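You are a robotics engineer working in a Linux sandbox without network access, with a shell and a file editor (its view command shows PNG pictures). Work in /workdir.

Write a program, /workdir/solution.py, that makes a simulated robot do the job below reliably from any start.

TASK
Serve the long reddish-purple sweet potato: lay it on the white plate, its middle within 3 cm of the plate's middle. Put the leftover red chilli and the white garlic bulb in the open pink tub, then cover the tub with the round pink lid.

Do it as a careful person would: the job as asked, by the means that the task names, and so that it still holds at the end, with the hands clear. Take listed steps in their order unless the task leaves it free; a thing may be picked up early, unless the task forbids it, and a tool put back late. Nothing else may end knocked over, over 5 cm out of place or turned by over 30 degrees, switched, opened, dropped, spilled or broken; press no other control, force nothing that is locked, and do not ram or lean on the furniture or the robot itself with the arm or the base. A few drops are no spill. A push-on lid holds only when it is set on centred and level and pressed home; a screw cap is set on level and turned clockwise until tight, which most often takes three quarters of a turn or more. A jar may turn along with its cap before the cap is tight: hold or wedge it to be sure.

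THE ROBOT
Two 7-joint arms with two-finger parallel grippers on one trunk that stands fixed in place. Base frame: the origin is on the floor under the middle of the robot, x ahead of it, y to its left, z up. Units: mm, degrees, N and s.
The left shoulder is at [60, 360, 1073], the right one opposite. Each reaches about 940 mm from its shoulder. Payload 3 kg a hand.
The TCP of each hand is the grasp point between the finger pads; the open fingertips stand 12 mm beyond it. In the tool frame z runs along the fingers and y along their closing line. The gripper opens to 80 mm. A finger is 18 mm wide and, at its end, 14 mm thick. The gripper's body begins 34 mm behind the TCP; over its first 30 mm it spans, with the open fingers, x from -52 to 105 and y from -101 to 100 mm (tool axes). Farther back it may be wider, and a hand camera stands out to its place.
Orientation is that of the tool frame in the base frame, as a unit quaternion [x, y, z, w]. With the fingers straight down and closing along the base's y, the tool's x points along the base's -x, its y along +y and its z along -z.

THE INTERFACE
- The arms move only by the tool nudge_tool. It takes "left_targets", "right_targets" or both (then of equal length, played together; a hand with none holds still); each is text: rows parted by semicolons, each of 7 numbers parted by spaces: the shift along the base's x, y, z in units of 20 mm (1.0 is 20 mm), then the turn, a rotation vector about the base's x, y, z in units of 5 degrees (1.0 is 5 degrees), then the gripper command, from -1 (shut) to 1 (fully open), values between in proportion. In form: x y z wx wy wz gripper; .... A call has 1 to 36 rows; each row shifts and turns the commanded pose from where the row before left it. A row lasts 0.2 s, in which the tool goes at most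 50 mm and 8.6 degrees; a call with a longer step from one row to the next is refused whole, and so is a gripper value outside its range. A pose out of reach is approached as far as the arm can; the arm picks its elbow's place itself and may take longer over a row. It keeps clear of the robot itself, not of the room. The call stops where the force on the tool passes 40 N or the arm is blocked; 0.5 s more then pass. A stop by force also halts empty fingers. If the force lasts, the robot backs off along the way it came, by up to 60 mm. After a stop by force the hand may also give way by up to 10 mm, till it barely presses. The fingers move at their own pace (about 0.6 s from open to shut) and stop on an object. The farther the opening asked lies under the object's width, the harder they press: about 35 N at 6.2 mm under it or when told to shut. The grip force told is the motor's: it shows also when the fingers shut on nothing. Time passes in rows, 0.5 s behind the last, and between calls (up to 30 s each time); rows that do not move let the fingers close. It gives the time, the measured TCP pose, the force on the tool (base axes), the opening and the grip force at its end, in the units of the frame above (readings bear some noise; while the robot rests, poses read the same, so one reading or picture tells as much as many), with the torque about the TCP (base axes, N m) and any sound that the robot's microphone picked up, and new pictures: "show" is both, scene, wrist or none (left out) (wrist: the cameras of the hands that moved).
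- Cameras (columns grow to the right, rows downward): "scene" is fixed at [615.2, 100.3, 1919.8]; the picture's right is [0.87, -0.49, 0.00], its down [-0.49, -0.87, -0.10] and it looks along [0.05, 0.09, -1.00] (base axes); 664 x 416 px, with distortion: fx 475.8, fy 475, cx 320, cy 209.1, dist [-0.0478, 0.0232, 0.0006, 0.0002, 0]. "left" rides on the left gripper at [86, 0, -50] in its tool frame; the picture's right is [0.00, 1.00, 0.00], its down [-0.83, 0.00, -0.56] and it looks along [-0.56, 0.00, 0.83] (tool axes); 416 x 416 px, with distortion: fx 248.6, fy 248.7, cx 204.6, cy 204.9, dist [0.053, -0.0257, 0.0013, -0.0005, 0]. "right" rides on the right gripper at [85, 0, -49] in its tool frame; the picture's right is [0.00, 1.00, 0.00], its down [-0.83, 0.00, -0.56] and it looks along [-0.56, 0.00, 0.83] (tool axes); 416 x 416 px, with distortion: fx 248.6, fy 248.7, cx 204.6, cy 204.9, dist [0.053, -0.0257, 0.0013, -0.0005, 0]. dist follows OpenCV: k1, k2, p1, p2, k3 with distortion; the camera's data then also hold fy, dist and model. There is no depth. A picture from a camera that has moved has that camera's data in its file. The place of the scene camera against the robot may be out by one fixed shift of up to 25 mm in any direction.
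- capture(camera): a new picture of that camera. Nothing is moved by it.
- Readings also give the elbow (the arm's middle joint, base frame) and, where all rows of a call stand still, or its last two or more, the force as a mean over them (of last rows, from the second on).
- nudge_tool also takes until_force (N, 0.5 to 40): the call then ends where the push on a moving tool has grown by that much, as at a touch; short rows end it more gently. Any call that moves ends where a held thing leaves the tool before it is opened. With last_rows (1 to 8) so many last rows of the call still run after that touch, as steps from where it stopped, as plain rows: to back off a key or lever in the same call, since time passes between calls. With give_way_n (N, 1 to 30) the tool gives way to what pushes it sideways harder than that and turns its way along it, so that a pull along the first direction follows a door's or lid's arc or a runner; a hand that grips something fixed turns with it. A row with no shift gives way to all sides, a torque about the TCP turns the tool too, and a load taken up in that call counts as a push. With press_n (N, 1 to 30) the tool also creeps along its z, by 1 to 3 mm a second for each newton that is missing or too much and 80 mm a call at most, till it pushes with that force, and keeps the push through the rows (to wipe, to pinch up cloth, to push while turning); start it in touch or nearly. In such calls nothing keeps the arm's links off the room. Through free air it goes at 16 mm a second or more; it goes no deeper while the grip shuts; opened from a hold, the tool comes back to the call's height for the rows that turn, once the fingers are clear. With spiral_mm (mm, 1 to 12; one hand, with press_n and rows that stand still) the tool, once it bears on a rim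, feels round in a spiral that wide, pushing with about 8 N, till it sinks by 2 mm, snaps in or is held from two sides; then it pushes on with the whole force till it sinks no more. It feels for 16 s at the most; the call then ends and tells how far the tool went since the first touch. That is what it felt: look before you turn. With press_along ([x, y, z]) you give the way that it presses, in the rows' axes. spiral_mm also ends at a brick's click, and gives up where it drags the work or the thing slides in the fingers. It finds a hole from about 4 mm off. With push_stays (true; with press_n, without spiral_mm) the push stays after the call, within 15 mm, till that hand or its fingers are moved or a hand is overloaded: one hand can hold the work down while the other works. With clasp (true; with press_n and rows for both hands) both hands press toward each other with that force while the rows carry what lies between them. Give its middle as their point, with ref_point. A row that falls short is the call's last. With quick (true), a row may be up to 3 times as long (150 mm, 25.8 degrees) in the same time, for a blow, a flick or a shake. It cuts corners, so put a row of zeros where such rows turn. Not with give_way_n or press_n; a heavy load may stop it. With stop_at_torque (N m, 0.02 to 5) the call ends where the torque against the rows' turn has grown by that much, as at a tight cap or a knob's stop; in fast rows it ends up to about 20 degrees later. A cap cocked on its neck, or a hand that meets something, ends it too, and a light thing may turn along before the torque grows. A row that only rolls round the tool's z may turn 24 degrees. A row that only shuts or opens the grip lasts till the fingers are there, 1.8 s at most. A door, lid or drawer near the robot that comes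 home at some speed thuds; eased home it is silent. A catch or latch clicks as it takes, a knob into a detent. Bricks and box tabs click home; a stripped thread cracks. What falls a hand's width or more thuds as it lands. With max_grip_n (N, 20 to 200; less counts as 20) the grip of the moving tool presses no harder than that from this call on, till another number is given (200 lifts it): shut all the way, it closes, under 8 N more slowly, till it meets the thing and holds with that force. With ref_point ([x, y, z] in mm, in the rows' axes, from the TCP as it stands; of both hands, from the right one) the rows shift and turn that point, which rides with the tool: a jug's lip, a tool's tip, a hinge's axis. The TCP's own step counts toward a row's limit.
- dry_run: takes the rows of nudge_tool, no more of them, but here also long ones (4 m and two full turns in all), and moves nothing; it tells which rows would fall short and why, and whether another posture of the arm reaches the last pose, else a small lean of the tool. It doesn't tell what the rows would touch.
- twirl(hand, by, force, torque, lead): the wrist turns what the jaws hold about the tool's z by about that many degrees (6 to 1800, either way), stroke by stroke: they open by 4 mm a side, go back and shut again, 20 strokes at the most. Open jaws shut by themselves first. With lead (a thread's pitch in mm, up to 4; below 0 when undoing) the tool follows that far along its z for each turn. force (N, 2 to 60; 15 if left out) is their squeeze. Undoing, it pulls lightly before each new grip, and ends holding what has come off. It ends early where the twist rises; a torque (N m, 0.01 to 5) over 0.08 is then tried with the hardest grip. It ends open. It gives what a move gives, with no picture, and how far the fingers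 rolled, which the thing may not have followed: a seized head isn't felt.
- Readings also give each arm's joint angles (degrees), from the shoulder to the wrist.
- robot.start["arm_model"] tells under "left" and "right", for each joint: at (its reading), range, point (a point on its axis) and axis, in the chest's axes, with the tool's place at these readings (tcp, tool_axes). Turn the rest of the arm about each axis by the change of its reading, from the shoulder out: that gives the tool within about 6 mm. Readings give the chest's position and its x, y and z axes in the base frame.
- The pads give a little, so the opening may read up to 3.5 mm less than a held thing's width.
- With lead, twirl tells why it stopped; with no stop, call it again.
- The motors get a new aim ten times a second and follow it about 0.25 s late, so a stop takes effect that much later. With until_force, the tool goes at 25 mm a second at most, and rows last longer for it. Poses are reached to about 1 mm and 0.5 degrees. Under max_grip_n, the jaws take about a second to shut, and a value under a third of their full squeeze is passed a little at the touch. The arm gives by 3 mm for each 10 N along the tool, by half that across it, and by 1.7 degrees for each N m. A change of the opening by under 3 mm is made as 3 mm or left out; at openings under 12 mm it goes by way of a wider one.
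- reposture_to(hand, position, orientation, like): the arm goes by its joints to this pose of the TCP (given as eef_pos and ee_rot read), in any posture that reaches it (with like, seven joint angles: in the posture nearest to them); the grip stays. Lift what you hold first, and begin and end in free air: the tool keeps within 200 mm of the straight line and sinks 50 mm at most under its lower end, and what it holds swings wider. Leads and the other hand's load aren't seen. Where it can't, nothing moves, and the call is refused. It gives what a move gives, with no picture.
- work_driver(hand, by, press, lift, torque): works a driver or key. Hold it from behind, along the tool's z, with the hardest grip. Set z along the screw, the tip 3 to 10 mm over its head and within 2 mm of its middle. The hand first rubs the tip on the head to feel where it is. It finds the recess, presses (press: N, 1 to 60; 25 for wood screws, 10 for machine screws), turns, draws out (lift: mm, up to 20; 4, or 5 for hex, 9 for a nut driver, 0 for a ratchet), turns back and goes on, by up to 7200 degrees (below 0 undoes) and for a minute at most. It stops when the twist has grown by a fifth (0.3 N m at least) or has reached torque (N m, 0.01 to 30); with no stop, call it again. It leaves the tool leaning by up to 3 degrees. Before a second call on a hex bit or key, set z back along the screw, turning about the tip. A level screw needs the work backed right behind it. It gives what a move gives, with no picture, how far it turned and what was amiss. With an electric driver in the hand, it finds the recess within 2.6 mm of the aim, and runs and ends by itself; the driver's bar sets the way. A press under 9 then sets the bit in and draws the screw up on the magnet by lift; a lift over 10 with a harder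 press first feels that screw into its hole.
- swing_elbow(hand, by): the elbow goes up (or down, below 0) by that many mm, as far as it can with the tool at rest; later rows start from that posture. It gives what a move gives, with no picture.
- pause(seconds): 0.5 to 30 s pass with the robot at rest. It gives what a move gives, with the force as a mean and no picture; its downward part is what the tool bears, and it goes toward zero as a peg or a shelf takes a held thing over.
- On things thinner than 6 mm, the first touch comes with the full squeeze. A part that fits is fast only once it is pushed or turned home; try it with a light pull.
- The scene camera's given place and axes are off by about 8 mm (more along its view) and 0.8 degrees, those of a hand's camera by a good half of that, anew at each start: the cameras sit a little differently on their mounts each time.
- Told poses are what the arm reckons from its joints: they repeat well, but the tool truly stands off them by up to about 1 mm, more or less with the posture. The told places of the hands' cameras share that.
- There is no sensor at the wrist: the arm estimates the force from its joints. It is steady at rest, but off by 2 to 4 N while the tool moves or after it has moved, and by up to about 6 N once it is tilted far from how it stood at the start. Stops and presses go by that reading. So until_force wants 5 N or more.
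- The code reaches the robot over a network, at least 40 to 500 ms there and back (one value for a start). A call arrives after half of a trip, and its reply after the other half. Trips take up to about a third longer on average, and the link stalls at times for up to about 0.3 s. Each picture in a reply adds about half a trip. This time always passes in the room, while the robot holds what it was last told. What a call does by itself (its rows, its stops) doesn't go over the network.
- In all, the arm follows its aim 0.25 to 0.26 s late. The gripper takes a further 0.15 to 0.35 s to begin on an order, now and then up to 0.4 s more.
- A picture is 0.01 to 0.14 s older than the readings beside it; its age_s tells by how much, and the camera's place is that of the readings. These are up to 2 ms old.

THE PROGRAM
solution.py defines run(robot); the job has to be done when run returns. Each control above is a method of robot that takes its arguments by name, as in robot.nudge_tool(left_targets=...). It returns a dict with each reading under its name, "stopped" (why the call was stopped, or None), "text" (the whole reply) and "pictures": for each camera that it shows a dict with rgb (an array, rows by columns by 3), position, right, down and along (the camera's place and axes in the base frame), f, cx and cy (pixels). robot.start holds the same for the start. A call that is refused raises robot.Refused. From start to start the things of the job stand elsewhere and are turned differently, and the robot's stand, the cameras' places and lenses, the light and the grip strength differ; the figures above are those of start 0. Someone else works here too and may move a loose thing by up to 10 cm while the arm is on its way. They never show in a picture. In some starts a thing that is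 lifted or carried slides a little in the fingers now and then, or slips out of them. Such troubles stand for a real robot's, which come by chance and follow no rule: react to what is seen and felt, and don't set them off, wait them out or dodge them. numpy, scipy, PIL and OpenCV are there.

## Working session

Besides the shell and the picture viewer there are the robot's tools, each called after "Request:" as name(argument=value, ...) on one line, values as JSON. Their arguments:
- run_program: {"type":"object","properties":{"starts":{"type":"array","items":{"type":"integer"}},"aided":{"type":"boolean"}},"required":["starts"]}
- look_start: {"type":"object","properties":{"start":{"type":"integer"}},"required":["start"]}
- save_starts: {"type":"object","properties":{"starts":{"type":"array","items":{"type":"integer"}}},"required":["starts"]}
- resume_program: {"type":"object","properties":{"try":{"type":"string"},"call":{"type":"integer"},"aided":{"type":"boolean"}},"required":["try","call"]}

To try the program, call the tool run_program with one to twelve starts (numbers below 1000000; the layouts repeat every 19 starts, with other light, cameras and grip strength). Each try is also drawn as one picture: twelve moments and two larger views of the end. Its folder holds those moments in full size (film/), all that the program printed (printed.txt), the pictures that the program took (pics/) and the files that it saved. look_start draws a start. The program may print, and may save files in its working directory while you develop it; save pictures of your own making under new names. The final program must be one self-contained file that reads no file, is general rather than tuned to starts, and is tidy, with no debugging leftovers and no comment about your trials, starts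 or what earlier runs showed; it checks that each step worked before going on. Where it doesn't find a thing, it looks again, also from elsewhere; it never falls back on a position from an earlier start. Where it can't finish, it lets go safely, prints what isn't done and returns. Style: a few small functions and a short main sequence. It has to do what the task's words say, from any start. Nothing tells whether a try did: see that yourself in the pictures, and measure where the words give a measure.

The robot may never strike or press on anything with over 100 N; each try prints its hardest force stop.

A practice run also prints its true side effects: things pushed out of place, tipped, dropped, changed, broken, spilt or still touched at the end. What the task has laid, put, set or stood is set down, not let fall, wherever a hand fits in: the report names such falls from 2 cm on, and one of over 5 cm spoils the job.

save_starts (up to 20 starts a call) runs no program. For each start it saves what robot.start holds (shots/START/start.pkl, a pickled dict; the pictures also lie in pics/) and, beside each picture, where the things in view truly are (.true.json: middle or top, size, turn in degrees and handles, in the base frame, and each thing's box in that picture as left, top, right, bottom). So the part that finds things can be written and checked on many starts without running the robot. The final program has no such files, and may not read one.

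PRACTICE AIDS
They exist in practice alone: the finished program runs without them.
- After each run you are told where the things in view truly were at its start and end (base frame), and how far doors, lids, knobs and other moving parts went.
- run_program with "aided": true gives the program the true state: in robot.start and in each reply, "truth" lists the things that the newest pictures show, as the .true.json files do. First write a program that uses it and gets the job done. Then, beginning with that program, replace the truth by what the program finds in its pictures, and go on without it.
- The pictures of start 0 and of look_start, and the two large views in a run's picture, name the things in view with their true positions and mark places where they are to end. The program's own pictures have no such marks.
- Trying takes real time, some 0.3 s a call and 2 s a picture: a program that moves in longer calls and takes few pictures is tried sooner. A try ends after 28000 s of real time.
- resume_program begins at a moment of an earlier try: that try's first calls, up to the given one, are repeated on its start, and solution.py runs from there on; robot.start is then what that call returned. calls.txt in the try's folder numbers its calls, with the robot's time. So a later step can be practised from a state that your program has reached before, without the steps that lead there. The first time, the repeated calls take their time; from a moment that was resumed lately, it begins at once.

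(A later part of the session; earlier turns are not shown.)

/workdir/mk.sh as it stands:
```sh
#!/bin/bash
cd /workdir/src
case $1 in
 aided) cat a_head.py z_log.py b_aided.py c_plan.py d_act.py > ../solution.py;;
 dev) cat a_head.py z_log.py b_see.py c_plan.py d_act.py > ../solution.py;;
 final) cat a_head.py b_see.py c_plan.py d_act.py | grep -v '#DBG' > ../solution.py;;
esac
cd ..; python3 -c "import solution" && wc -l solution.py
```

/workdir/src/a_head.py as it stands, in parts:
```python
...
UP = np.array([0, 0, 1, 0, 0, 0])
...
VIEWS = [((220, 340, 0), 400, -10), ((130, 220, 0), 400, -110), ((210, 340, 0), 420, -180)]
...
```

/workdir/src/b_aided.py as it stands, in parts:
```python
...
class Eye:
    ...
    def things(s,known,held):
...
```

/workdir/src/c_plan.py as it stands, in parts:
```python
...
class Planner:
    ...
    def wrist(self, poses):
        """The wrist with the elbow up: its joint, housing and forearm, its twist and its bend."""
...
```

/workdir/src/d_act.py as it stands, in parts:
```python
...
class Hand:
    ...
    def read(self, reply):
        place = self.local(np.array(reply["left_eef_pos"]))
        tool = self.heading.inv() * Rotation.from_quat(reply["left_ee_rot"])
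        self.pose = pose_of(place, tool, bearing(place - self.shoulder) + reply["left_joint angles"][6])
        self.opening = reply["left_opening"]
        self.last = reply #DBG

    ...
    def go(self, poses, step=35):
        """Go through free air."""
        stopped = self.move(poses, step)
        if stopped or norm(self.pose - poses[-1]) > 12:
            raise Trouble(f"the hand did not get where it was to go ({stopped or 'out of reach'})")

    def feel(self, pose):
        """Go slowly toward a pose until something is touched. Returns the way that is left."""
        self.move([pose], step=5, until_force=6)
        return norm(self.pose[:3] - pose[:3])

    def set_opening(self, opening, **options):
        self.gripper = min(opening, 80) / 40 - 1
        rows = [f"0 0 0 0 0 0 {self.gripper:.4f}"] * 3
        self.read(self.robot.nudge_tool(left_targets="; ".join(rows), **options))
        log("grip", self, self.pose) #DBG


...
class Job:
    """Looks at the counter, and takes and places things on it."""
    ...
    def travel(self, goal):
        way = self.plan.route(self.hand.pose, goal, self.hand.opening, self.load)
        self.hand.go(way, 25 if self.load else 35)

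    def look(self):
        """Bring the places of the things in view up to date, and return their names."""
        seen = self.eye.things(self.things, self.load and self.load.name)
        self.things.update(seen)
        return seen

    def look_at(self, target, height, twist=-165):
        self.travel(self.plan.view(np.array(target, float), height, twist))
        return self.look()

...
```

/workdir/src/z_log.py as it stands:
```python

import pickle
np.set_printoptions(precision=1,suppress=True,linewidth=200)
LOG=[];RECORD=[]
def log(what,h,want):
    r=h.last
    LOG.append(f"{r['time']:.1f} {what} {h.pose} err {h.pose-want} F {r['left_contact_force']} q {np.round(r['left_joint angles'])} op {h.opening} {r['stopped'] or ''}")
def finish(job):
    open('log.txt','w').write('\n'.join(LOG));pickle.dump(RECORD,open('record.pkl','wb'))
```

View /workdir/runs/009_start5/film.png

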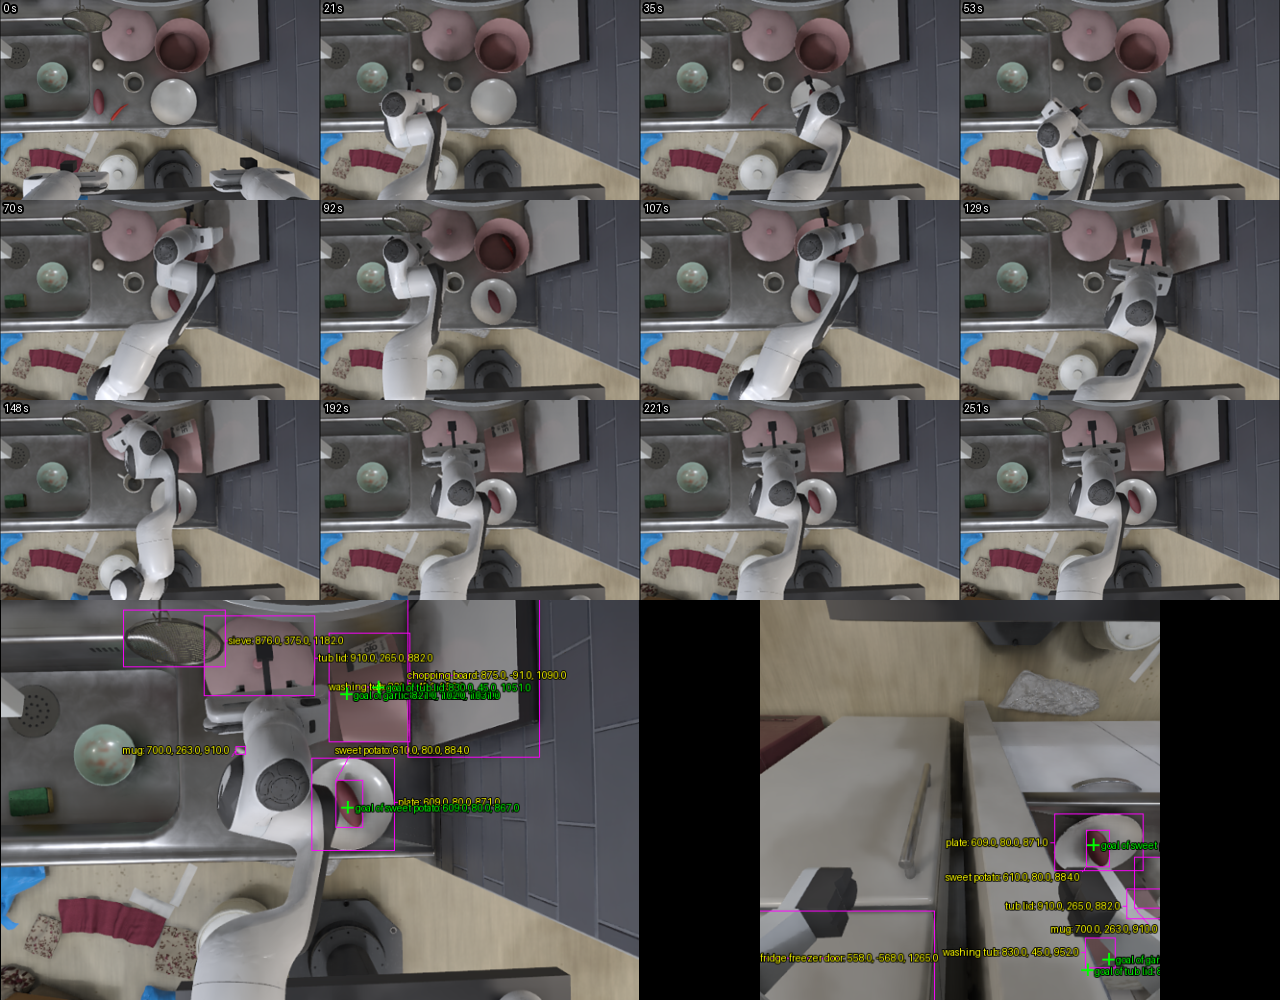

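```bash
cd /workdir; show(){ python3 - "$@" <<'E'
import sys,re
L=open(f'/workdir/runs/{sys.argv[1]}/log.txt').read().split('\n');a,b=float(sys.argv[2]),float(sys.argv[3]);t=0
for l in L:
    if l[0]!=' ': t=float(l.split()[0])
    if a<=t<=b: print(re.sub(r' +',' ',l).replace('err [0. 0. 0. 0. 0. 0.]','').replace('; the commanded pose is now the measured one','').replace('(left hand)','')[:290])
E
}; declare -f show > fn.sh; show 009_start8 60 230; echo; show 009_start11 45 170
```

```text
63.5 move [ 78.3 432. 17.1 3.1 -24.2 -79.4] err [0.8 0.2 0.1 0. 0.2 0.1] F [1.6, 1.3, 2.4] q [-10. -60. -89. 164. -53. 54. -78.] op 39.4 
66.1 grip [ 78.2 432.1 17.1 3.1 -24.2 -79.4]  F [1.5, 1.3, 2.5] q [-10. -60. -89. 164. -53. 54. -78.] op 14.6 
67.3 move [ 78. 432. 36.8 3.2 -24.1 -79.5] err [-0.2 -0.1 -0.3 0.1 0.1 -0.1] F [1.4, 0.6, 2.0] q [-12. -62. -85. 164. -50. 58. -78.] op 14.6 
75.6 move [ 353.7 197.3 195.2 21. 24.5 -194.6] err [ 0.1 -0.8 0.1 -0. 0.2 0.5] F [1.0, 0.6, -1.6] q [ 65. -18. -86. 124. -58. 62. -140.] op 14.6 
76.5 move [ 353.3 198.7 195.1 21.1 24.3 -195.1] err [-0.2 0.6 0. 0.2 -0. -0. ] F [0.4, -0.2, -2.3] q [ 64. -18. -85. 125. -59. 61. -140.] op 14.6 
82.8 move [ 354. 198.5 58. 21.2 24.2 -195.5] err [ 0.5 0.4 -0.1 0.2 -0.1 -0.4] F [1.6, 0.6, 1.5] q [ 90. -30. -113. 127. -78. 58. -124.] op 14.6 
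84.4 grip [ 353.8 198.5 57.8 21. 24.3 -195.5]  F [1.6, 0.6, 2.3] q [ 90. -30. -113. 127. -78. 58. -124.] op 26.6 
87.9 move [ 353.5 198.9 192.4 21.2 24.2 -195.5] err [-0.3 0.4 -0.4 0.2 -0.1 0. ] F [1.4, 0.9, -1.0] q [ 64. -17. -86. 125. -58. 60. -141.] op 26.6 
89.6 move [ 246.3 178. 251.9 35.3 -5.3 -183.9] err [-0.4 -0.8 0. 0.1 0.1 -0. ] F [2.5, 4.3, -1.4] q [ 29. -49. -52. 150. -71. 47. -118.] op 26.6 
 SEEN chilli [356.1 206.4 3.5] was [337. 159. 4.] tilt 0
 SEEN tub [329.9 163.2 0. ] was [337. 159. 0.] tilt 0
91.6 grip [ 246.6 177.7 251.2 35.3 -5.3 -183.9]  F [2.9, 5.0, -0.1] q [ 29. -49. -52. 150. -71. 47. -118.] op 72.4 
96.7 move [ 281.6 507.5 98.6 3.4 2.2 -134.4] err [ 0.4 -0.1 0.6 -0.3 -0.3 -0. ] F [2.3, -1.1, 1.5] q [ 28. -46. -90. 131. -57. 60. -117.] op 72.4 
97.6 move [ 281.2 508.2 98.1 3.9 2.5 -134.3] err [0.1 0.6 0.1 0.2 0. 0.1] F [1.0, 0.3, -0.2] q [ 28. -46. -90. 132. -58. 60. -117.] op 72.4 
101.3 move [ 281.4 508.2 26.7 3.5 3. -134.3] err [ 0.2 0.6 -1.3 -0.2 0.5 0.1] F [-0.2, 1.5, 1.5] q [ 35. -47. -102. 132. -66. 53. -113.] op 72.4 
103.7 grip [ 281. 508.5 27. 3.8 2.8 -134.3]  F [0.5, 0.6, 2.3] q [ 35. -47. -102. 132. -66. 53. -113.] op 48.2 
104.9 move [ 281.1 508.6 47.2 3.6 2.9 -134.3] err [ 0.1 0.1 0.2 -0.1 0.1 0. ] F [0.4, 0.9, 0.1] q [ 33. -46. -98. 132. -63. 55. -114.] op 48.2 
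111.2 move [ 339.7 210.3 190.9 16.3 26.3 -201.1] err [ 0.2 0. 0.1 -0.3 0.2 0.1] F [1.5, -1.7, -2.7] q [ 66. -25. -84. 124. -61. 71. -146.] op 48.2 
112.2 move [ 339.6 210.1 190.7 16.6 25.8 -200.9] err [ 0.1 -0.2 -0.1 0. -0.4 0.2] F [1.8, -0.2, -2.1] q [ 65. -26. -84. 124. -61. 70. -146.] op 48.2 
118.6 move [ 339.8 209.8 58.7 16.8 26.3 -201.4] err [ 0.2 -0.5 4.9 0.2 0.2 -0.3] F [1.1, 0.4, -2.7] q [ 86. -32. -108. 128. -76. 64. -133.] op 48.2 stopped in row 28 : the force on the tool changed by as much as was asked; the commanded pose now lies on the row's line, as far along as the 
120.2 grip [ 339.4 210.1 58.7 16.7 26.1 -201.4]  F [1.4, 0.9, -1.2] q [ 85. -32. -108. 128. -75. 64. -133.] op 59.8 
123.6 move [ 339.2 210.1 192.7 16.8 26.3 -201.4] err [-0.2 0.1 -1. 0.1 0.2 -0. ] F [0.2, 1.7, -1.1] q [ 65. -25. -83. 124. -61. 71. -146.] op 60.2 
125.4 move [ 244.4 184.1 254. 34.2 -6. -184.1] err [-0.5 -0.8 0.5 0.2 -0.1 0.4] F [5.1, 3.1, -1.5] q [ 32. -54. -54. 149. -72. 52. -118.] op 60.2 
 SEEN tub [325. 166.8 0. ] was [329.9 163.2 0. ] tilt 0
 SEEN garlic [338.4 228.3 13. ] was [329.9 163.2 4. ] tilt 22
127.6 grip [ 244.7 184.3 253.9 34.1 -5.9 -184.2]  F [5.0, 2.0, -0.9] q [ 32. -54. -54. 149. -72. 52. -119.] op 47.9 
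137.1 move [417.1 369.5 111.3 25.1 18.6 32.1] err [ 0.2 0.5 0.3 -0.2 0.3 0.2] F [2.1, 2.3, 0.1] q [ 6. 20. -56. 130. -10. 13. 42.] op 47.9 
138.0 move [417.4 369.1 111.1 25.6 18.2 31.7] err [ 0.5 0.1 0.1 0.3 -0.2 -0.3] F [0.6, -0.1, -0.9] q [ 5. 19. -55. 130. -10. 12. 42.] op 47.9 
142.3 move [418.1 372.9 69.1 26.1 18. 32.2] err [ 1.2 3.9 28.1 0.7 -0.4 0.2] F [2.5, 1.7, -1.0] q [ -1. 24. -48. 131. -6. 6. 41.] op 47.9 stopped in row 15 : the arm was blocked (forearm on something outside)
143.9 grip [418.2 373. 69.2 26.2 18. 32.2]  F [2.5, 1.7, -1.0] q [ -1. 24. -48. 131. -6. 6. 41.] op 70.0 
145.7 move [418.2 372.5 118.6 26.2 17.9 32.1] err [ 0. -0.6 -0.6 0. -0. -0.1] F [2.2, 2.1, -1.5] q [ 6. 18. -56. 130. -10. 12. 42.] op 70.0 
153.5 move [ 329. 332.6 234.4 34.9 12.2 -164.9] err [-0.1 -0.3 -0.3 0.2 -0.1 -0.2] F [1.9, 1.3, -0.7] q [ 25. -42. -64. 140. -78. 49. -113.] op 70.0 
156.6 grip [ 329. 332.3 234.3 34.8 12.2 -164.8]  F [2.4, 2.3, -2.6] q [ 25. -42. -64. 140. -79. 49. -112.] op 46.9 
165.3 move [416.3 369.9 111.4 25.4 18.9 33.3] err [-0.6 0.8 0.4 0. 0.1 0.5] F [1.9, -0.6, -0.7] q [ 7. 20. -56. 130. -10. 13. 44.] op 46.9 
166.3 move [416.7 368.5 110. 25.6 18.7 32.4] err [-0.2 -0.6 -1. 0.3 -0.1 -0.3] F [1.6, 0.7, -0.6] q [ 6. 20. -56. 130. -11. 12. 43.] op 46.9 
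170.4 move [416.8 370.5 69. 26. 18.5 32.9] err [-0.1 1.4 28. 0.6 -0.3 0.2] F [1.5, 2.0, -1.1] q [ 0. 25. -49. 131. -7. 6. 42.] op 46.9 stopped in row 14 : the arm was blocked (forearm on something outside)
172.0 grip [417. 370.5 69.1 26.1 18.5 32.9]  F [1.6, 2.0, -1.0] q [ 0. 25. -49. 131. -7. 6. 42.] op 68.9 
174.1 move [417.2 369.7 118.5 26.1 18.5 32.8] err [ 0.2 -0.8 -0.6 -0. -0. -0.1] F [2.2, -0.1, 0.4] q [ 8. 19. -57. 130. -11. 13. 43.] op 68.9 
182.3 move [ 329.5 333.9 234.7 34.4 12.4 -164.6] err [ 0.4 1. -0. -0.3 0.1 0.1] F [1.6, 3.5, -1.3] q [ 26. -42. -64. 140. -78. 50. -113.] op 68.9 
185.0 grip [ 329.4 333.9 234.8 34.3 12.3 -164.4]  F [1.8, 3.3, -1.3] q [ 26. -42. -64. 140. -78. 50. -113.] op 47.8 
193.9 move [416.5 369.1 110. 24.9 18.9 32.9] err [-0.4 -0. -1. -0.5 0.2 0.1] F [3.5, -0.6, -1.2] q [ 69. -26. -115. 124. -75. 39. 83.] op 47.8 
194.8 move [416.9 369.6 111.2 25.6 18.6 32.8] err [ 0. 0.5 0.2 0.2 -0.1 -0. ] F [1.6, -0.6, -0.7] q [ 69. -26. -115. 124. -75. 38. 84.] op 47.8 
198.4 move [416.8 369. 41.3 25. 18.8 32.7] err [-0.1 -0.1 0.3 -0.3 0. -0.1] F [0.9, 1.9, -0.8] q [ 76. -34. -123. 122. -88. 39. 93.] op 47.8 
200.0 grip [416.9 368.7 41.2 24.9 18.8 32.7]  F [0.6, 1.8, -0.8] q [ 76. -34. -123. 122. -88. 39. 93.] op 22.3 
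201.2 move [416.8 369.9 61.1 24.9 18.8 32.7] err [-0.1 1.1 -0.1 0. 0. 0. ] F [1.2, -1.1, -1.9] q [ 75. -31. -122. 123. -84. 39. 90.] op 22.3 
206.9 move [327.6 165.9 206.3 31.2 0.4 -3.7] err [-0. -0.7 0.1 0.1 -0.2 -0.3] F [1.5, 1.4, -0.4] q [ 35. -21. -63. 138. -55. 32. 54.] op 22.3 
207.9 move [328.6 166.1 205.8 31.2 0.5 -3.3] err [ 0.9 -0.4 -0.4 0. -0.1 0. ] F [2.3, 1.2, -1.2] q [ 35. -20. -63. 138. -55. 32. 54.] op 22.3 
210.6 move [327.7 166.8 166.3 31.2 0.5 -3.2] err [ 0. 0.2 17.1 0. -0. 0.1] F [3.8, 2.8, 0.5] q [ 38. -14. -68. 140. -56. 23. 56.] op 22.3 stopped in row 10 : the force on the tool changed by as much as was asked; the commanded pose now lies on the row's line, as far along as the tool got
212.2 grip [327.5 166.5 166.5 31.2 0.5 -3.2]  F [3.8, 2.6, 1.2] q [ 38. -14. -68. 140. -56. 23. 56.] op 44.3 
213.8 move [327.1 167.1 236.2 31.2 0.5 -3.3] err [-0.4 0.6 -0.3 0. -0. -0.1] F [2.9, 2.9, -1.8] q [ 33. -24. -58. 136. -54. 37. 52.] op 44.3 
221.2 move [ 229.6 188.5 367.7 37.2 -6.2 -184.1] err [ 0.3 -0.8 0. 0.1 -0.1 0.3] F [2.9, 2.9, -1.3] q [ 39. -64. -43. 141. -67. 70. -122.] op 44.3 
 SEEN lid [327.8 166.8 126. ] was [327.8 166.8 120. ] tilt 0
223.2 move [ 120.1 333.4 334. 33.2 2.1 -176.6] err [ 0.4 -0.1 -1. 0. -0.2 -0.4] F [3.0, 0.5, -1.4] q [ 14. -88. -32. 157. -58. 84. -133.] op 44.3 

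47.0 grip [ 37.6 208.3 256.7 32.6 -7. -187.5]  F [-0.6, -1.6, 0.0] q [ 41. -35. -22. 154. -35. 29. -141.] op 38.9 
50.6 move [ 88.8 362.1 84.9 -2.9 -4.3 -134.8] err [ 0.3 -0.4 0.3 0.4 -0.2 -0.1] F [-2.0, -1.0, 0.2] q [ 46. -1. -47. 139. 5. 44. -140.] op 38.9 
51.8 move [ 88.8 362.3 84.2 -3.4 -3.8 -134.3] err [ 0.3 -0.2 -0.4 -0.1 0.3 0.3] F [-1.0, -0.5, -0.5] q [ 46. -0. -46. 139. 5. 45. -139.] op 38.9 
55.4 move [ 88.4 362.8 22.1 -3.2 -4.2 -134.9] err [-0.1 0.3 7.5 0.1 -0.1 -0.2] F [-0.8, -1.4, -0.9] q [ 43. 10. -42. 140. 19. 37. -150.] op 38.9 stopped in row 14 : the force on the tool changed by as much as was asked; the commanded pose now lies on the row's line, as far along as the too
58.1 grip [ 88.6 362.4 24.2 -3.3 -4.3 -134.9]  F [-1.3, -1.2, 1.2] q [ 43. 10. -42. 140. 18. 37. -150.] op 0.0 stopped in row 1 : the held thing left the tool
59.8 grip [ 88.6 362.4 24.2 -3.2 -4.5 -134.9]  F [-1.1, -1.1, -0.3] q [ 43. 10. -42. 140. 18. 37. -150.] op 22.1 
61.8 move [ 88.6 362.8 73.5 -3.2 -4.3 -134.9] err [ 0. 0.4 -0.7 0.1 0.1 0. ] F [-1.4, -0.9, -2.9] q [ 44. 1. -44. 139. 7. 43. -141.] op 22.1 
64.1 move [ -4.2 351.2 254.8 32.9 3.6 -169.2] err [-0.1 -0.5 0.7 -0.1 0.1 -0.4] F [-0.3, -1.6, -1.0] q [ 25. -52. -23. 164. -41. 39. -138.] op 22.1 
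 SEEN chilli [ 82. 348. 0.] was [ 78. 354. 0.] tilt 0
66.2 grip [ -4.3 351.5 254.1 32.8 3.7 -168.9]  F [0.0, -2.9, -0.7] q [ 25. -52. -23. 164. -41. 39. -137.] op 40.1 
69.6 move [ 91.9 357.6 84.7 -2.9 -3.8 -131.3] err [ 0.5 -0.5 0.3 -0. 0. -0. ] F [-0.7, -1.0, 0.7] q [ 43. -0. -44. 139. 5. 44. -135.] op 40.1 
70.8 move [ 91.7 357.6 84.9 -2.7 -3.8 -131.3] err [ 0.3 -0.5 0.5 0.2 0. -0. ] F [-1.8, -0.8, -1.4] q [ 43. -0. -43. 139. 5. 44. -135.] op 40.1 
74.5 move [ 91.4 358.3 15. -2.8 -3.8 -131.4] err [ 0. 0.2 0.6 0.1 0.1 -0.2] F [0.8, -1.6, 1.5] q [ 43. 12. -41. 140. 20. 36. -147.] op 40.1 
77.5 grip [ 91.5 358.2 14.7 -3. -4.1 -131.2]  F [-0.3, -0.3, -0.5] q [ 42. 12. -41. 140. 21. 36. -147.] op 13.2 
78.8 move [ 91.4 358.5 34. -3. -4.1 -131.2] err [-0.1 0.3 -0.7 0. 0. 0. ] F [-1.1, -1.5, -0.5] q [ 43. 8. -43. 140. 16. 38. -143.] op 13.2 
86.1 move [ 361.9 113.2 194.5 27.7 -28.7 -168.9] err [-0.5 -0.2 -0.1 0.2 0.3 0.2] F [-1.6, -0.5, -0.2] q [ 39. 33. -27. 88. 58. 36. -189.] op 13.2 
 SEEN mug [214. 374. 0.] was [210. 369. 0.] tilt 0
87.3 move [ 363. 113.6 194.5 27.5 -29.3 -169.1] err [ 0.6 0.2 -0.1 -0. -0.4 -0. ] F [-1.3, -1.7, -0.1] q [ 38. 33. -26. 88. 58. 37. -190.] op 13.2 
94.0 move [ 362.9 113.2 60.2 27.4 -29. -169.4] err [ 0.5 -0.2 2.6 -0.1 -0.1 -0.3] F [-0.7, -1.3, 2.2] q [ 33. 43. -18. 88. 70. 28. -204.] op 13.2 stopped in row 28 : the force on the tool changed by as much as was asked; the commanded pose now lies on the row's line, as far along as the to
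95.7 grip [ 362.9 113.2 60.2 27.4 -29. -169.4]  F [-0.7, -1.6, 2.0] q [ 33. 43. -18. 88. 70. 28. -204.] op 25.2 
99.2 move [ 362.4 113.5 194.1 27.4 -28.9 -169.4] err [-0.5 0.3 -1.1 -0. 0.1 -0. ] F [-1.3, -2.2, -0.6] q [ 38. 33. -26. 88. 57. 37. -189.] op 25.2 
101.2 move [ 248.8 178.4 251.6 34.9 -5.6 -184.5] err [ 0.1 0.3 0.1 0. -0.1 0. ] F [0.2, -1.9, 0.3] q [ 70. 7. -54. 121. 2. 20. -168.] op 25.2 
 SEEN chilli [360. 115. 3.5] was [337. 159. 4.] tilt 0
 SEEN tub [332. 161. 0.] was [337. 159. 0.] tilt 0
103.6 grip [ 248.8 178.1 251.6 34.9 -5.6 -184.5]  F [0.1, -2.4, 0.1] q [ 70. 7. -54. 121. 2. 20. -168.] op 72.2 
109.3 move [ 212.2 499.2 98.8 0.5 1.2 -109.1] err [ 0.2 0.2 0.8 -0.1 -0.1 0.1] F [-1.1, -0.8, 1.2] q [ 41. 31. -59. 111. 31. 55. -142.] op 72.2 
110.5 move [ 212. 499.2 98.3 0.5 1.2 -109.2] err [-0. 0.2 0.3 -0.1 -0.1 0. ] F [-0.4, -1.8, 0.9] q [ 41. 31. -59. 112. 31. 55. -142.] op 72.2 
114.2 move [ 212.1 498.3 27.2 0.5 1.7 -109.2] err [ 0.1 -0.7 -0.8 -0.1 0.4 0. ] F [-1.4, -1.7, 0.7] q [ 36. 37. -52. 113. 37. 48. -145.] op 72.2 
116.7 grip [ 212.1 498.1 27.3 0.5 1.7 -109.2]  F [-1.5, -1.5, 0.4] q [ 36. 37. -52. 113. 37. 48. -145.] op 49.4 
118.1 move [ 211.8 498.2 46.9 0.5 1.7 -109.2] err [-0.3 0.1 -0.4 0. 0. 0. ] F [-0.6, -0.7, -1.7] q [ 37. 35. -53. 113. 35. 49. -144.] op 49.4 
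125.3 move [ 231.6 263.8 176.6 11.2 17.1 -169.2] err [-111.4 56.5 -14.4 -6.2 -8.4 33.1] F [0.0, -0.8, -1.4] q [ 74. 25. -66. 112. 5. 49. -160.] op 18.5 stopped in row 16 : the held thing left the tool
127.2 grip [ 231.5 263.7 176.6 11.2 17. -169.2]  F [-1.0, -2.0, 0.3] q [ 74. 25. -66. 112. 5. 49. -160.] op 40.6 
129.2 move [ 231.7 264. 226.7 11.2 17. -169.2] err [0.2 0.3 0.1 0. 0. 0. ] F [-1.2, -1.6, -0.9] q [ 77. 21. -70. 108. 2. 55. -160.] op 40.6 
131.1 move [ 147.7 271.3 251.2 34.1 -1. -177.5] err [-0.2 -0.8 -0.6 0.4 0.1 -0.3] F [1.0, -2.0, -0.6] q [ 70. -29. -58. 138. -57. 34. -127.] op 40.6 
 SEEN garlic [215. 290. 0.] was [231.6 263.8 0. ] tilt 136
133.1 grip [ 147.6 271.7 251.5 34. -0.8 -177.4]  F [-1.1, -2.4, -0.6] q [ 70. -29. -58. 138. -56. 34. -127.] op 72.5 
143.1 move [ 214.8 290.3 108.1 49.9 8.7 -131.5] err [ 0. 0.3 -0.3 -0.1 -0.5 0.2] F [0.1, -3.8, 0.8] q [ 42. 15. -40. 122. -128. 5. 3.] op 72.5 
 SEEN mug [219. 387. 0.] was [214. 376. 0.] tilt 0
144.4 move [ 215. 290. 107.7 49.9 9.2 -131.8] err [ 0.2 -0. -0.7 -0.1 0. -0.1] F [-0.1, -3.2, 0.6] q [ 43. 15. -40. 123. -127. 6. 2.] op 72.5 
147.9 move [ 215.1 289.5 38.2 50.4 9.1 -131.7] err [ 0.3 -0.5 -0.2 0.5 -0.1 0. ] F [-0.8, -3.1, 0.6] q [ 33. 22. -27. 121. -143. 12. 20.] op 72.5 
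151.2 grip [ 215. 289.5 38.6 50.4 9.1 -131.7]  F [-0.6, -2.9, 0.2] q [ 33. 22. -27. 121. -142. 12. 20.] op 33.1 
152.9 grip [ 215. 289.5 38.6 50.4 9.1 -131.7]  F [-0.6, -2.8, 0.1] q [ 33. 22. -27. 121. -142. 12. 20.] op 55.0 
154.8 move [ 214.5 289.6 88.6 50.4 9.2 -131.7] err [-0.5 0.1 0. -0. 0.1 -0. ] F [0.0, -2.7, -0.1] q [ 40. 17. -36. 122. -134. 8. 9.] op 55.0 
159.3 move [ 131.8 295.1 251.9 33.4 0.1 -174.7] err [-0. -0.5 -0.2 -0.2 -0. 0.1] F [-1.5, -2.4, -0.2] q [ 64. -32. -54. 141. -56. 35. -127.] op 55.0 
 SEEN garlic [219. 282. 0.] was [215. 290. 0.] tilt 136
161.3 grip [ 131.9 295.5 251.6 33.4 0.2 -174.6]  F [-0.6, -1.7, 1.3] q [ 64. -31. -54. 141. -56. 35. -127.] op 72.0 
167.3 move [217.5 283. 98.5 -9.4 -9.1 -39.3] err [-1.5 1. 0.5 -0.5 -0. -0.4] F [-1.8, -0.6, 0.2] q [ 142. -30. -132. 105. -13. 63. -24.] op 72.0 
168.6 move [219.3 281.9 98.5 -8.8 -9.2 -38.9] err [ 0.3 -0.1 0.5 0.1 -0.2 -0. ] F [-1.2, 1.6, -0.4] q [ 142. -30. -131. 105. -14. 62. -23.] op 72.0 
```

```bash
cd /workdir; . fn.sh; show 009_start0 66 125 | cut -c1-200; show 009_start11 0 46 | cut -c1-200; sed -i 's#^ final)# exp) cat a_head.py z_log.py b_aided.py c_plan.py d_act.py ../$2 > ../solution.py;;\n final)#' mk.sh
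cat > e1.py <<'E'

def run(robot):
    job=Job(robot);h=job.hand;P=job.plan
    def swing():
        e0=np.array(h.last['left_elbow']);p0=h.pose.copy();t0=h.last['time'];q0=np.round(h.last['left_joint angles'])
        r=robot.swing_elbow(hand='left',by=300);h.read(r)
        w=P.wrist(h.pose[None])
        print('swing',q0,'->',np.round(r['left_joint angles']),np.array(r['left_elbow'])-e0,'dp',h.pose-p0,'t %.1f'%(r['time']-t0),r['stopped'],'model',w[1],w[2]); return r
    for v in VIEWS:
        job.look_at(*v);r=swing()
    print(r['text'][:600])
    out=[]
    for lx,ly,sp,x,y in POSES:
        job.look_at(P.things['tub'].place,340);swing()
        tub=P.things['tub'];h.set_opening(30)
        pose=np.r_[tub.place+[x,y,60],lx,ly,sp]
        job.travel(pose+130*UP);swing();h.go([pose+50*UP],step=15);h.feel(pose-15*UP);p1=h.pose.copy();F=h.last['left_contact_force']
        h.go([h.pose+4*UP]);p2=h.pose.copy();job.look();t1=P.things['tub'].place.copy()
        h.set_opening(80);op=h.opening;job.look();t2=P.things['tub'].place.copy()
        h.set_opening(20);h.go([h.pose+130*UP],step=15)
        print('PROBE',p1,F,'tub',tub.place,t1,t2,'stall',op);out.append((p1,p2,tub,t1,t2,op))
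    pickle.dump(out,open('probe.pkl','wb'));finish(job)
POSES=[(19,-27,-165,12,-45),(17,26,-201,10,45),(28,-10,-115,36,-24),(25,-32,-180,3,-48),(10,-30,-165,0,-46),(30,-22,-150,25,-38),(25,0,-90,42,-8)]
E
./mk.sh exp e1.py
```

```text
67.6 move [ 359.2 112.7 205.4 33.6 -32.5 -181.4] err [0.4 0.8 0.8 0.1 0. 0.2] F [1.1, -1.4, -0.9] q [ 12. 62. 21. 42. 4. 35. -169.] op 12.6 
68.4 move [ 358.9 111.6 204. 33. -32.4 -181.6] err [ 0.1 -0.3 -0.6 -0.4 0.1 -0.1] F [2.3, -1.1, -0.5] q [ 12. 62. 21. 41. 4. 36. -169.] op 12.6 
75.1 move [ 358.5 111.3 72.3 33.8 -32.4 -181.1] err [-0.3 -0.6 4.7 0.4 0.1 0.4] F [1.9, -1.9, -2.6] q [ 11. 71. 24. 46. 3. 23. -173.] op 12.2 stopped in row 28 : the force on the tool changed by as mu
76.6 grip [ 358.6 111.3 72.3 33.8 -32.4 -181.1]  F [1.9, -1.8, -2.6] q [ 11. 71. 24. 46. 3. 23. -173.] op 24.1 
80.0 move [ 358.1 111.5 206.4 33.7 -32.3 -181.2] err [-0.5 0.2 -0.9 -0.1 0.1 -0.1] F [2.6, -1.4, -1.2] q [ 11. 62. 23. 43. 2. 35. -168.] op 24.1 
81.7 move [ 250.4 186.5 250.4 34.4 -8.3 -187.9] err [ 0.3 0.6 0.5 -0. -0.2 0.1] F [0.7, 1.0, 0.0] q [ 14. 26. 9. 90. -16. 30. -157.] op 24.1 
 SEEN chilli [349. 123. 5.5] was [337. 159. 4.] tilt 90
 SEEN tub [332. 161. 0.] was [337. 159. 0.] tilt 0
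83.7 grip [ 251.4 186.1 250.6 34.3 -8.3 -187.9]  F [0.7, 1.5, -0.9] q [ 14. 26. 9. 89. -16. 30. -157.] op 71.8 
89.1 move [ 236.7 489.3 98.5 -0.3 -2.9 -131.3] err [-0.3 0.3 0.5 0.2 0.2 -0. ] F [-0.3, 1.1, -1.3] q [ -3. 37. -0. 81. 3. 62. -136.] op 71.8 
90.0 move [ 236.4 488.5 97. -0.6 -3.3 -131.4] err [-0.6 -0.5 -1. -0.1 -0.2 -0.1] F [0.5, 0.0, -1.2] q [ -3. 37. 0. 81. 4. 63. -136.] op 71.8 
93.4 move [ 236.7 488.4 28.3 -0.4 -2.8 -131.4] err [-0.3 -0.6 0.3 0.2 0.3 -0.1] F [0.8, -1.2, 0.1] q [ -1. 42. -2. 83. 5. 55. -137.] op 71.8 
96.0 grip [ 236.7 488.4 28.8 -0.4 -3. -131.4]  F [0.2, -1.1, -0.1] q [ -1. 42. -2. 83. 5. 55. -137.] op 49.6 
97.7 move [ 236.4 488.4 48.7 -0.4 -3. -131.4] err [-0.3 0. -0.1 0. 0. 0. ] F [-0.4, -0.1, -2.3] q [ -1. 41. -1. 83. 4. 57. -136.] op 49.6 
105.3 move [ 337.9 111.5 201.2 24.5 -31.6 -179. ] err [-0.2 0.4 0.6 -0. 0.3 -0.1] F [0.8, -1.3, -1.0] q [ 12. 60. 20. 42. 7. 46. -165.] op 49.6 
106.2 move [ 338.1 111.3 200.1 24.3 -32.1 -178.9] err [ 0. 0.2 -0.5 -0.2 -0.2 0. ] F [1.0, -1.8, -2.3] q [ 12. 60. 20. 41. 7. 46. -165.] op 49.6 
112.6 move [ 338.8 111.3 68.1 24.3 -32.1 -178.9] err [ 0.7 0.2 4.5 -0.2 -0.2 0. ] F [1.8, -1.1, -2.9] q [ 11. 68. 22. 48. 7. 33. -170.] op 49.6 stopped in row 28 : the force on the tool changed by as 
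114.2 grip [ 338.5 111.2 68.5 24.2 -31.4 -178.8]  F [1.2, -1.5, -1.5] q [ 11. 68. 21. 48. 7. 34. -170.] op 58.5 
117.8 move [ 338.1 111.5 202.8 24.6 -31.7 -179. ] err [-0.4 0.3 -0.7 0.4 -0.3 -0.2] F [1.4, -1.8, -4.0] q [ 12. 60. 21. 42. 5. 46. -165.] op 58.8 
119.5 move [ 247.5 185.5 251. 34.1 -7.7 -188.9] err [-0.2 0.6 -0.2 0.3 0. -0. ] F [2.4, -0.6, -4.1] q [ 15. 26. 8. 90. -15. 31. -158.] op 59.2 
 SEEN chilli [238. 232. 203.5] was [349. 123. 5.5] tilt 75
 SEEN tub [239. 234. 206.] was [332. 161. 0.] tilt 30
 SEEN garlic [248. 200. 188.] was [332. 161. 4.] tilt 32
121.5 grip [ 248. 185.2 251.2 34. -7.9 -188.8]  F [2.2, -0.4, -2.5] q [ 15. 26. 8. 90. -15. 31. -158.] op 47.7 
124.1 grip [ 248. 185.2 251.2 34. -7.9 -188.8]  F [2.2, -0.5, -2.6] q [ 15. 26. 8. 90. -15. 31. -158.] op 69.6 
7.9 move [189. 325.2 331.5 -11.8 7.2 -15.2] err [-0.4 0.1 0.4 0.1 -0.1 0. ] F [-1.1, -1.0, -0.9] q [ 7. 11. -1. 84. -6. 97. -9.] op 79.9 
12.6 move [ 85.7 207.8 319.9 19.6 15.2 -131.9] err [-0.2 0. -1.1 0.1 -0. -0.2] F [-0.8, -0.7, 1.1] q [ 18. -19. 6. 127. -23. 62. -98.] op 79.9 
15.3 move [ 115.7 344.2 331.1 34.2 -1.7 -182.3] err [ 0.4 0.2 -0.1 0.1 -0.3 -0. ] F [-0.4, -2.6, 1.1] q [ 26. -30. -22. 141. -20. 34. -165.] op 79.9 
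17.1 grip [ 115.8 344.1 331.5 34.1 -1.5 -181.9]  F [-0.7, -2.7, 0.5] q [ 26. -30. -22. 141. -20. 34. -165.] op 72.0 
20.6 move [ 107.9 486.6 90.3 4. -0.1 -178.4] err [-1.1 0.6 0.3 0.3 -0.2 -0.2] F [-0.5, -2.0, 0.1] q [ 31. 2. -45. 138. 4. 37. -196.] op 72.0 
21.8 move [ 109.9 485.4 89.8 3.4 0.8 -177.8] err [ 0.9 -0.6 -0.2 -0.3 0.6 0.4] F [-1.5, -0.7, -0.1] q [ 31. 3. -45. 137. 3. 38. -194.] op 72.0 
25.2 move [ 108.8 485.7 20.2 3.6 0. -178.4] err [-0.2 -0.3 0.2 -0.2 -0.1 -0.2] F [-0.2, -0.5, 0.0] q [ 26. 14. -38. 138. 19. 29. -206.] op 72.0 
27.8 grip [ 108.6 485.6 20.3 4. 0.2 -178.4]  F [-0.8, -1.1, 0.8] q [ 26. 13. -38. 138. 19. 28. -206.] op 44.9 
29.1 move [ 108.4 485.6 40. 4. 0.2 -178.4] err [-0.2 0. -0.3 0. 0. 0. ] F [-0.1, -1.5, -2.9] q [ 27. 10. -40. 139. 14. 30. -203.] op 44.9 
34.0 move [ 115.9 182.9 69.1 3.9 1.1 -160.2] err [-0.8 -0.6 -0.2 0.1 -0.3 -0.3] F [-0.9, -0.4, -1.4] q [ 49. 9. -29. 133. 3. 36. -142.] op 44.9 
35.2 move [ 117. 184.6 69.6 3.3 1.2 -159.8] err [ 0.3 1.1 0.3 -0.5 -0.3 0. ] F [-1.7, -1.1, -0.7] q [ 49. 9. -29. 132. 3. 37. -142.] op 44.9 
38.2 move [ 117.5 183.2 24.4 3.9 1.6 -159.8] err [ 0.8 -0.3 12.1 0.2 0.2 0. ] F [-0.5, -1.2, 0.9] q [ 47. 15. -26. 133. 7. 31. -144.] op 44.9 stopped in row 12 : the force on the tool changed by as mu
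40.0 grip [ 117.5 183.2 24.3 3.9 1.6 -159.8]  F [-0.4, -1.3, 0.8] q [ 47. 15. -26. 133. 7. 31. -144.] op 67.0 
41.6 move [ 116.6 183.4 94.6 3.9 1.7 -159.8] err [-0.9 0.2 0.3 -0. 0.1 0. ] F [-0.5, -1.0, -1.7] q [ 48. 6. -28. 132. -0. 40. -139.] op 67.0 
43.6 move [ 37.9 208.4 255.9 32.6 -7.1 -187.7] err [ 0.6 0.7 -1.3 -0.1 0.2 0.1] F [-0.8, -1.4, -0.4] q [ 41. -35. -22. 155. -35. 29. -141.] op 67.0 
616 solution.py
```

Request:
run_program(starts=[11], aided=true)

```text
start 11: the program crashed; ended at 193 s after 109 calls; force stops 0; side effects: none; picture: runs/010_start11/film.png
truly, at the start (base frame, mm): sweet potato middle [552.0, 482.0, 880.0], turned 1.0 degrees; plate middle [560.0, 180.0, 871.0], turned -90.0 degrees; chilli middle [521.0, 350.0, 867.0], turned 39.0 degrees; washing tub middle [780.0, 155.0, 923.0], turned -90.0 degrees; garlic middle [655.0, 495.0, 882.0], turned -22.0 degrees; tub lid middle [860.0, 365.0, 882.0], turned -90.0 degrees
truly, at the end (base frame, mm): sweet potato middle [552.0, 482.0, 880.0], turned 1.0 degrees; plate middle [560.0, 180.0, 871.0], turned -90.0 degrees; chilli middle [521.0, 350.0, 867.0], turned 39.0 degrees; washing tub middle [748.0, 175.0, 923.0], turned -97.0 degrees; garlic middle [655.0, 495.0, 882.0], turned -22.0 degrees; tub lid middle [860.0, 365.0, 882.0], turned -90.0 degrees; chopping board middle [825.0, 9.0, 1090.0], turned 180.0 degrees; mug middle [650.0, 363.0, 910.0], turned 60.0 degrees; fridge freezer door middle [508.0, -468.0, 1265.0], turned to 0.0 degrees (shut 0.0, open 112.0); sieve middle [827.0, 475.0, 1182.0], turned -90.0 degrees
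truly, parts that move: fridge freezer door turns from 0 (shut) to 112 (open) degrees: 0 at the start, 0 to 0 on the way, 0 at the end
  -13.   23. -157.] [0. 0. 0.] dp [0.  1.1 0.6 0.1 0.1 0.2] t 1.3 None model [-158.] [22.9]
swing [  -1.   24.   22.  102.   34.   25. -191.] -> [  -1.   24.   22.  102.   34.   25. -191.] [0. 0. 0.] dp [-0.1  0.5 -1.   0.   0.   0.1] t 1.0 None model [-198.3] [29.3]
   SEEN tub [310. 168.   0.] was [312. 163.   0.] tilt 0
PROBE [ 315.3  114.8   69.    24.7  -31.8 -180.4] [0.1, -2.1, 1.9] tub [312. 163.   0.] [310. 168.   0.] [310. 165.   0.] stall 73.4
swing [  -3.    1.   20.  124.  -14.   22. -155.] -> [  -3.    2.   20.  123.  -13.   22. -156.] [0. 0. 0.] dp [ 0.1 -0.3  0.3 -0.1 -0.1 -0. ] t 1.3 None model [-156.7] [22.]
swing [  -5.   28.   24.   93.   22.   46. -164.] -> [  -5.   28.   24.   93.   22.   46. -164.] [1.  0.1 0. ] dp [ 0.3  0.1 -0.2 -0.1 -0.   0. ] t 1.0 None model [-170.8] [50.]
   SEEN tub [307. 174.   0.] was [310. 168.   0.] tilt 0
PROBE [ 311.2  121.7   54.9   10.2  -30.4 -164.9] [-0.7, -1.5, 0.8] tub [310. 168.   0.] [307. 174.   0.] [307. 172.   0.] stall 70.8
swing [  -4.    0.   20.  125.  -12.   22. -158.] -> [  -4.    0.   20.  125.  -12.   22. -158.] [0. 0. 0.] dp [ 0.1 -0.1 -0.1 -0.1 -0.1  0. ] t 1.4 None model [-158.7] [21.7]
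swing [  -4.   26.   24.  103.   10.   19. -144.] -> [  -4.   26.   24.  103.   10.   19. -144.] [0. 0. 0.] dp [ 0.3  0.3 -0.8  0.1  0.1 -0.1] t 1.0 None model [-157.6] [22.]
   SEEN tub [302. 179.   0.] was [307. 173.   0.] tilt 0
PROBE [ 332.   134.6   59.    29.9  -22.1 -150.2] [-0.8, -3.1, 1.6] tub [307. 173.   0.] [302. 179.   0.] [301. 178.   0.] stall 73.7
swing [  -6.   -1.   21.  126.  -11.   22. -158.] -> [  -6.   -1.   21.  126.  -11.   22. -158.] [0. 0. 0.] dp [-0.4 -1.2  0.2  0.  -0.1  0.1] t 1.3 None model [-157.5] [22.1]
swing [  9.  26.   8.  93. -17.  38. -63.] -> [  9.  26.   8.  93. -17.  38. -64.] [0. 0. 0.] dp [-0.2 -0.3  0.   0.1  0.  -0.2] t 1.0 None model [-66.7] [37.]
PROBE [343.7 169.3  60.2  25.3  -0.5 -89.8] [-0.5, -2.0, 0.6] tub [301. 178.   0.] [302. 179.   0.] [305. 179.   0.] stall 78.7
Traceback (most recent call last):
  File "solution.py", line 615, in run
    pickle.dump(out,open('probe.pkl','wb'));finish(job)
    ~~~~~~~~~~~^^^^^^^^^^^^^^^^^^^^^^^^^^^^
_pickle.PicklingError: Can't pickle <class '<run_path>.Thing'>: import of module '<run_path>' failed
```

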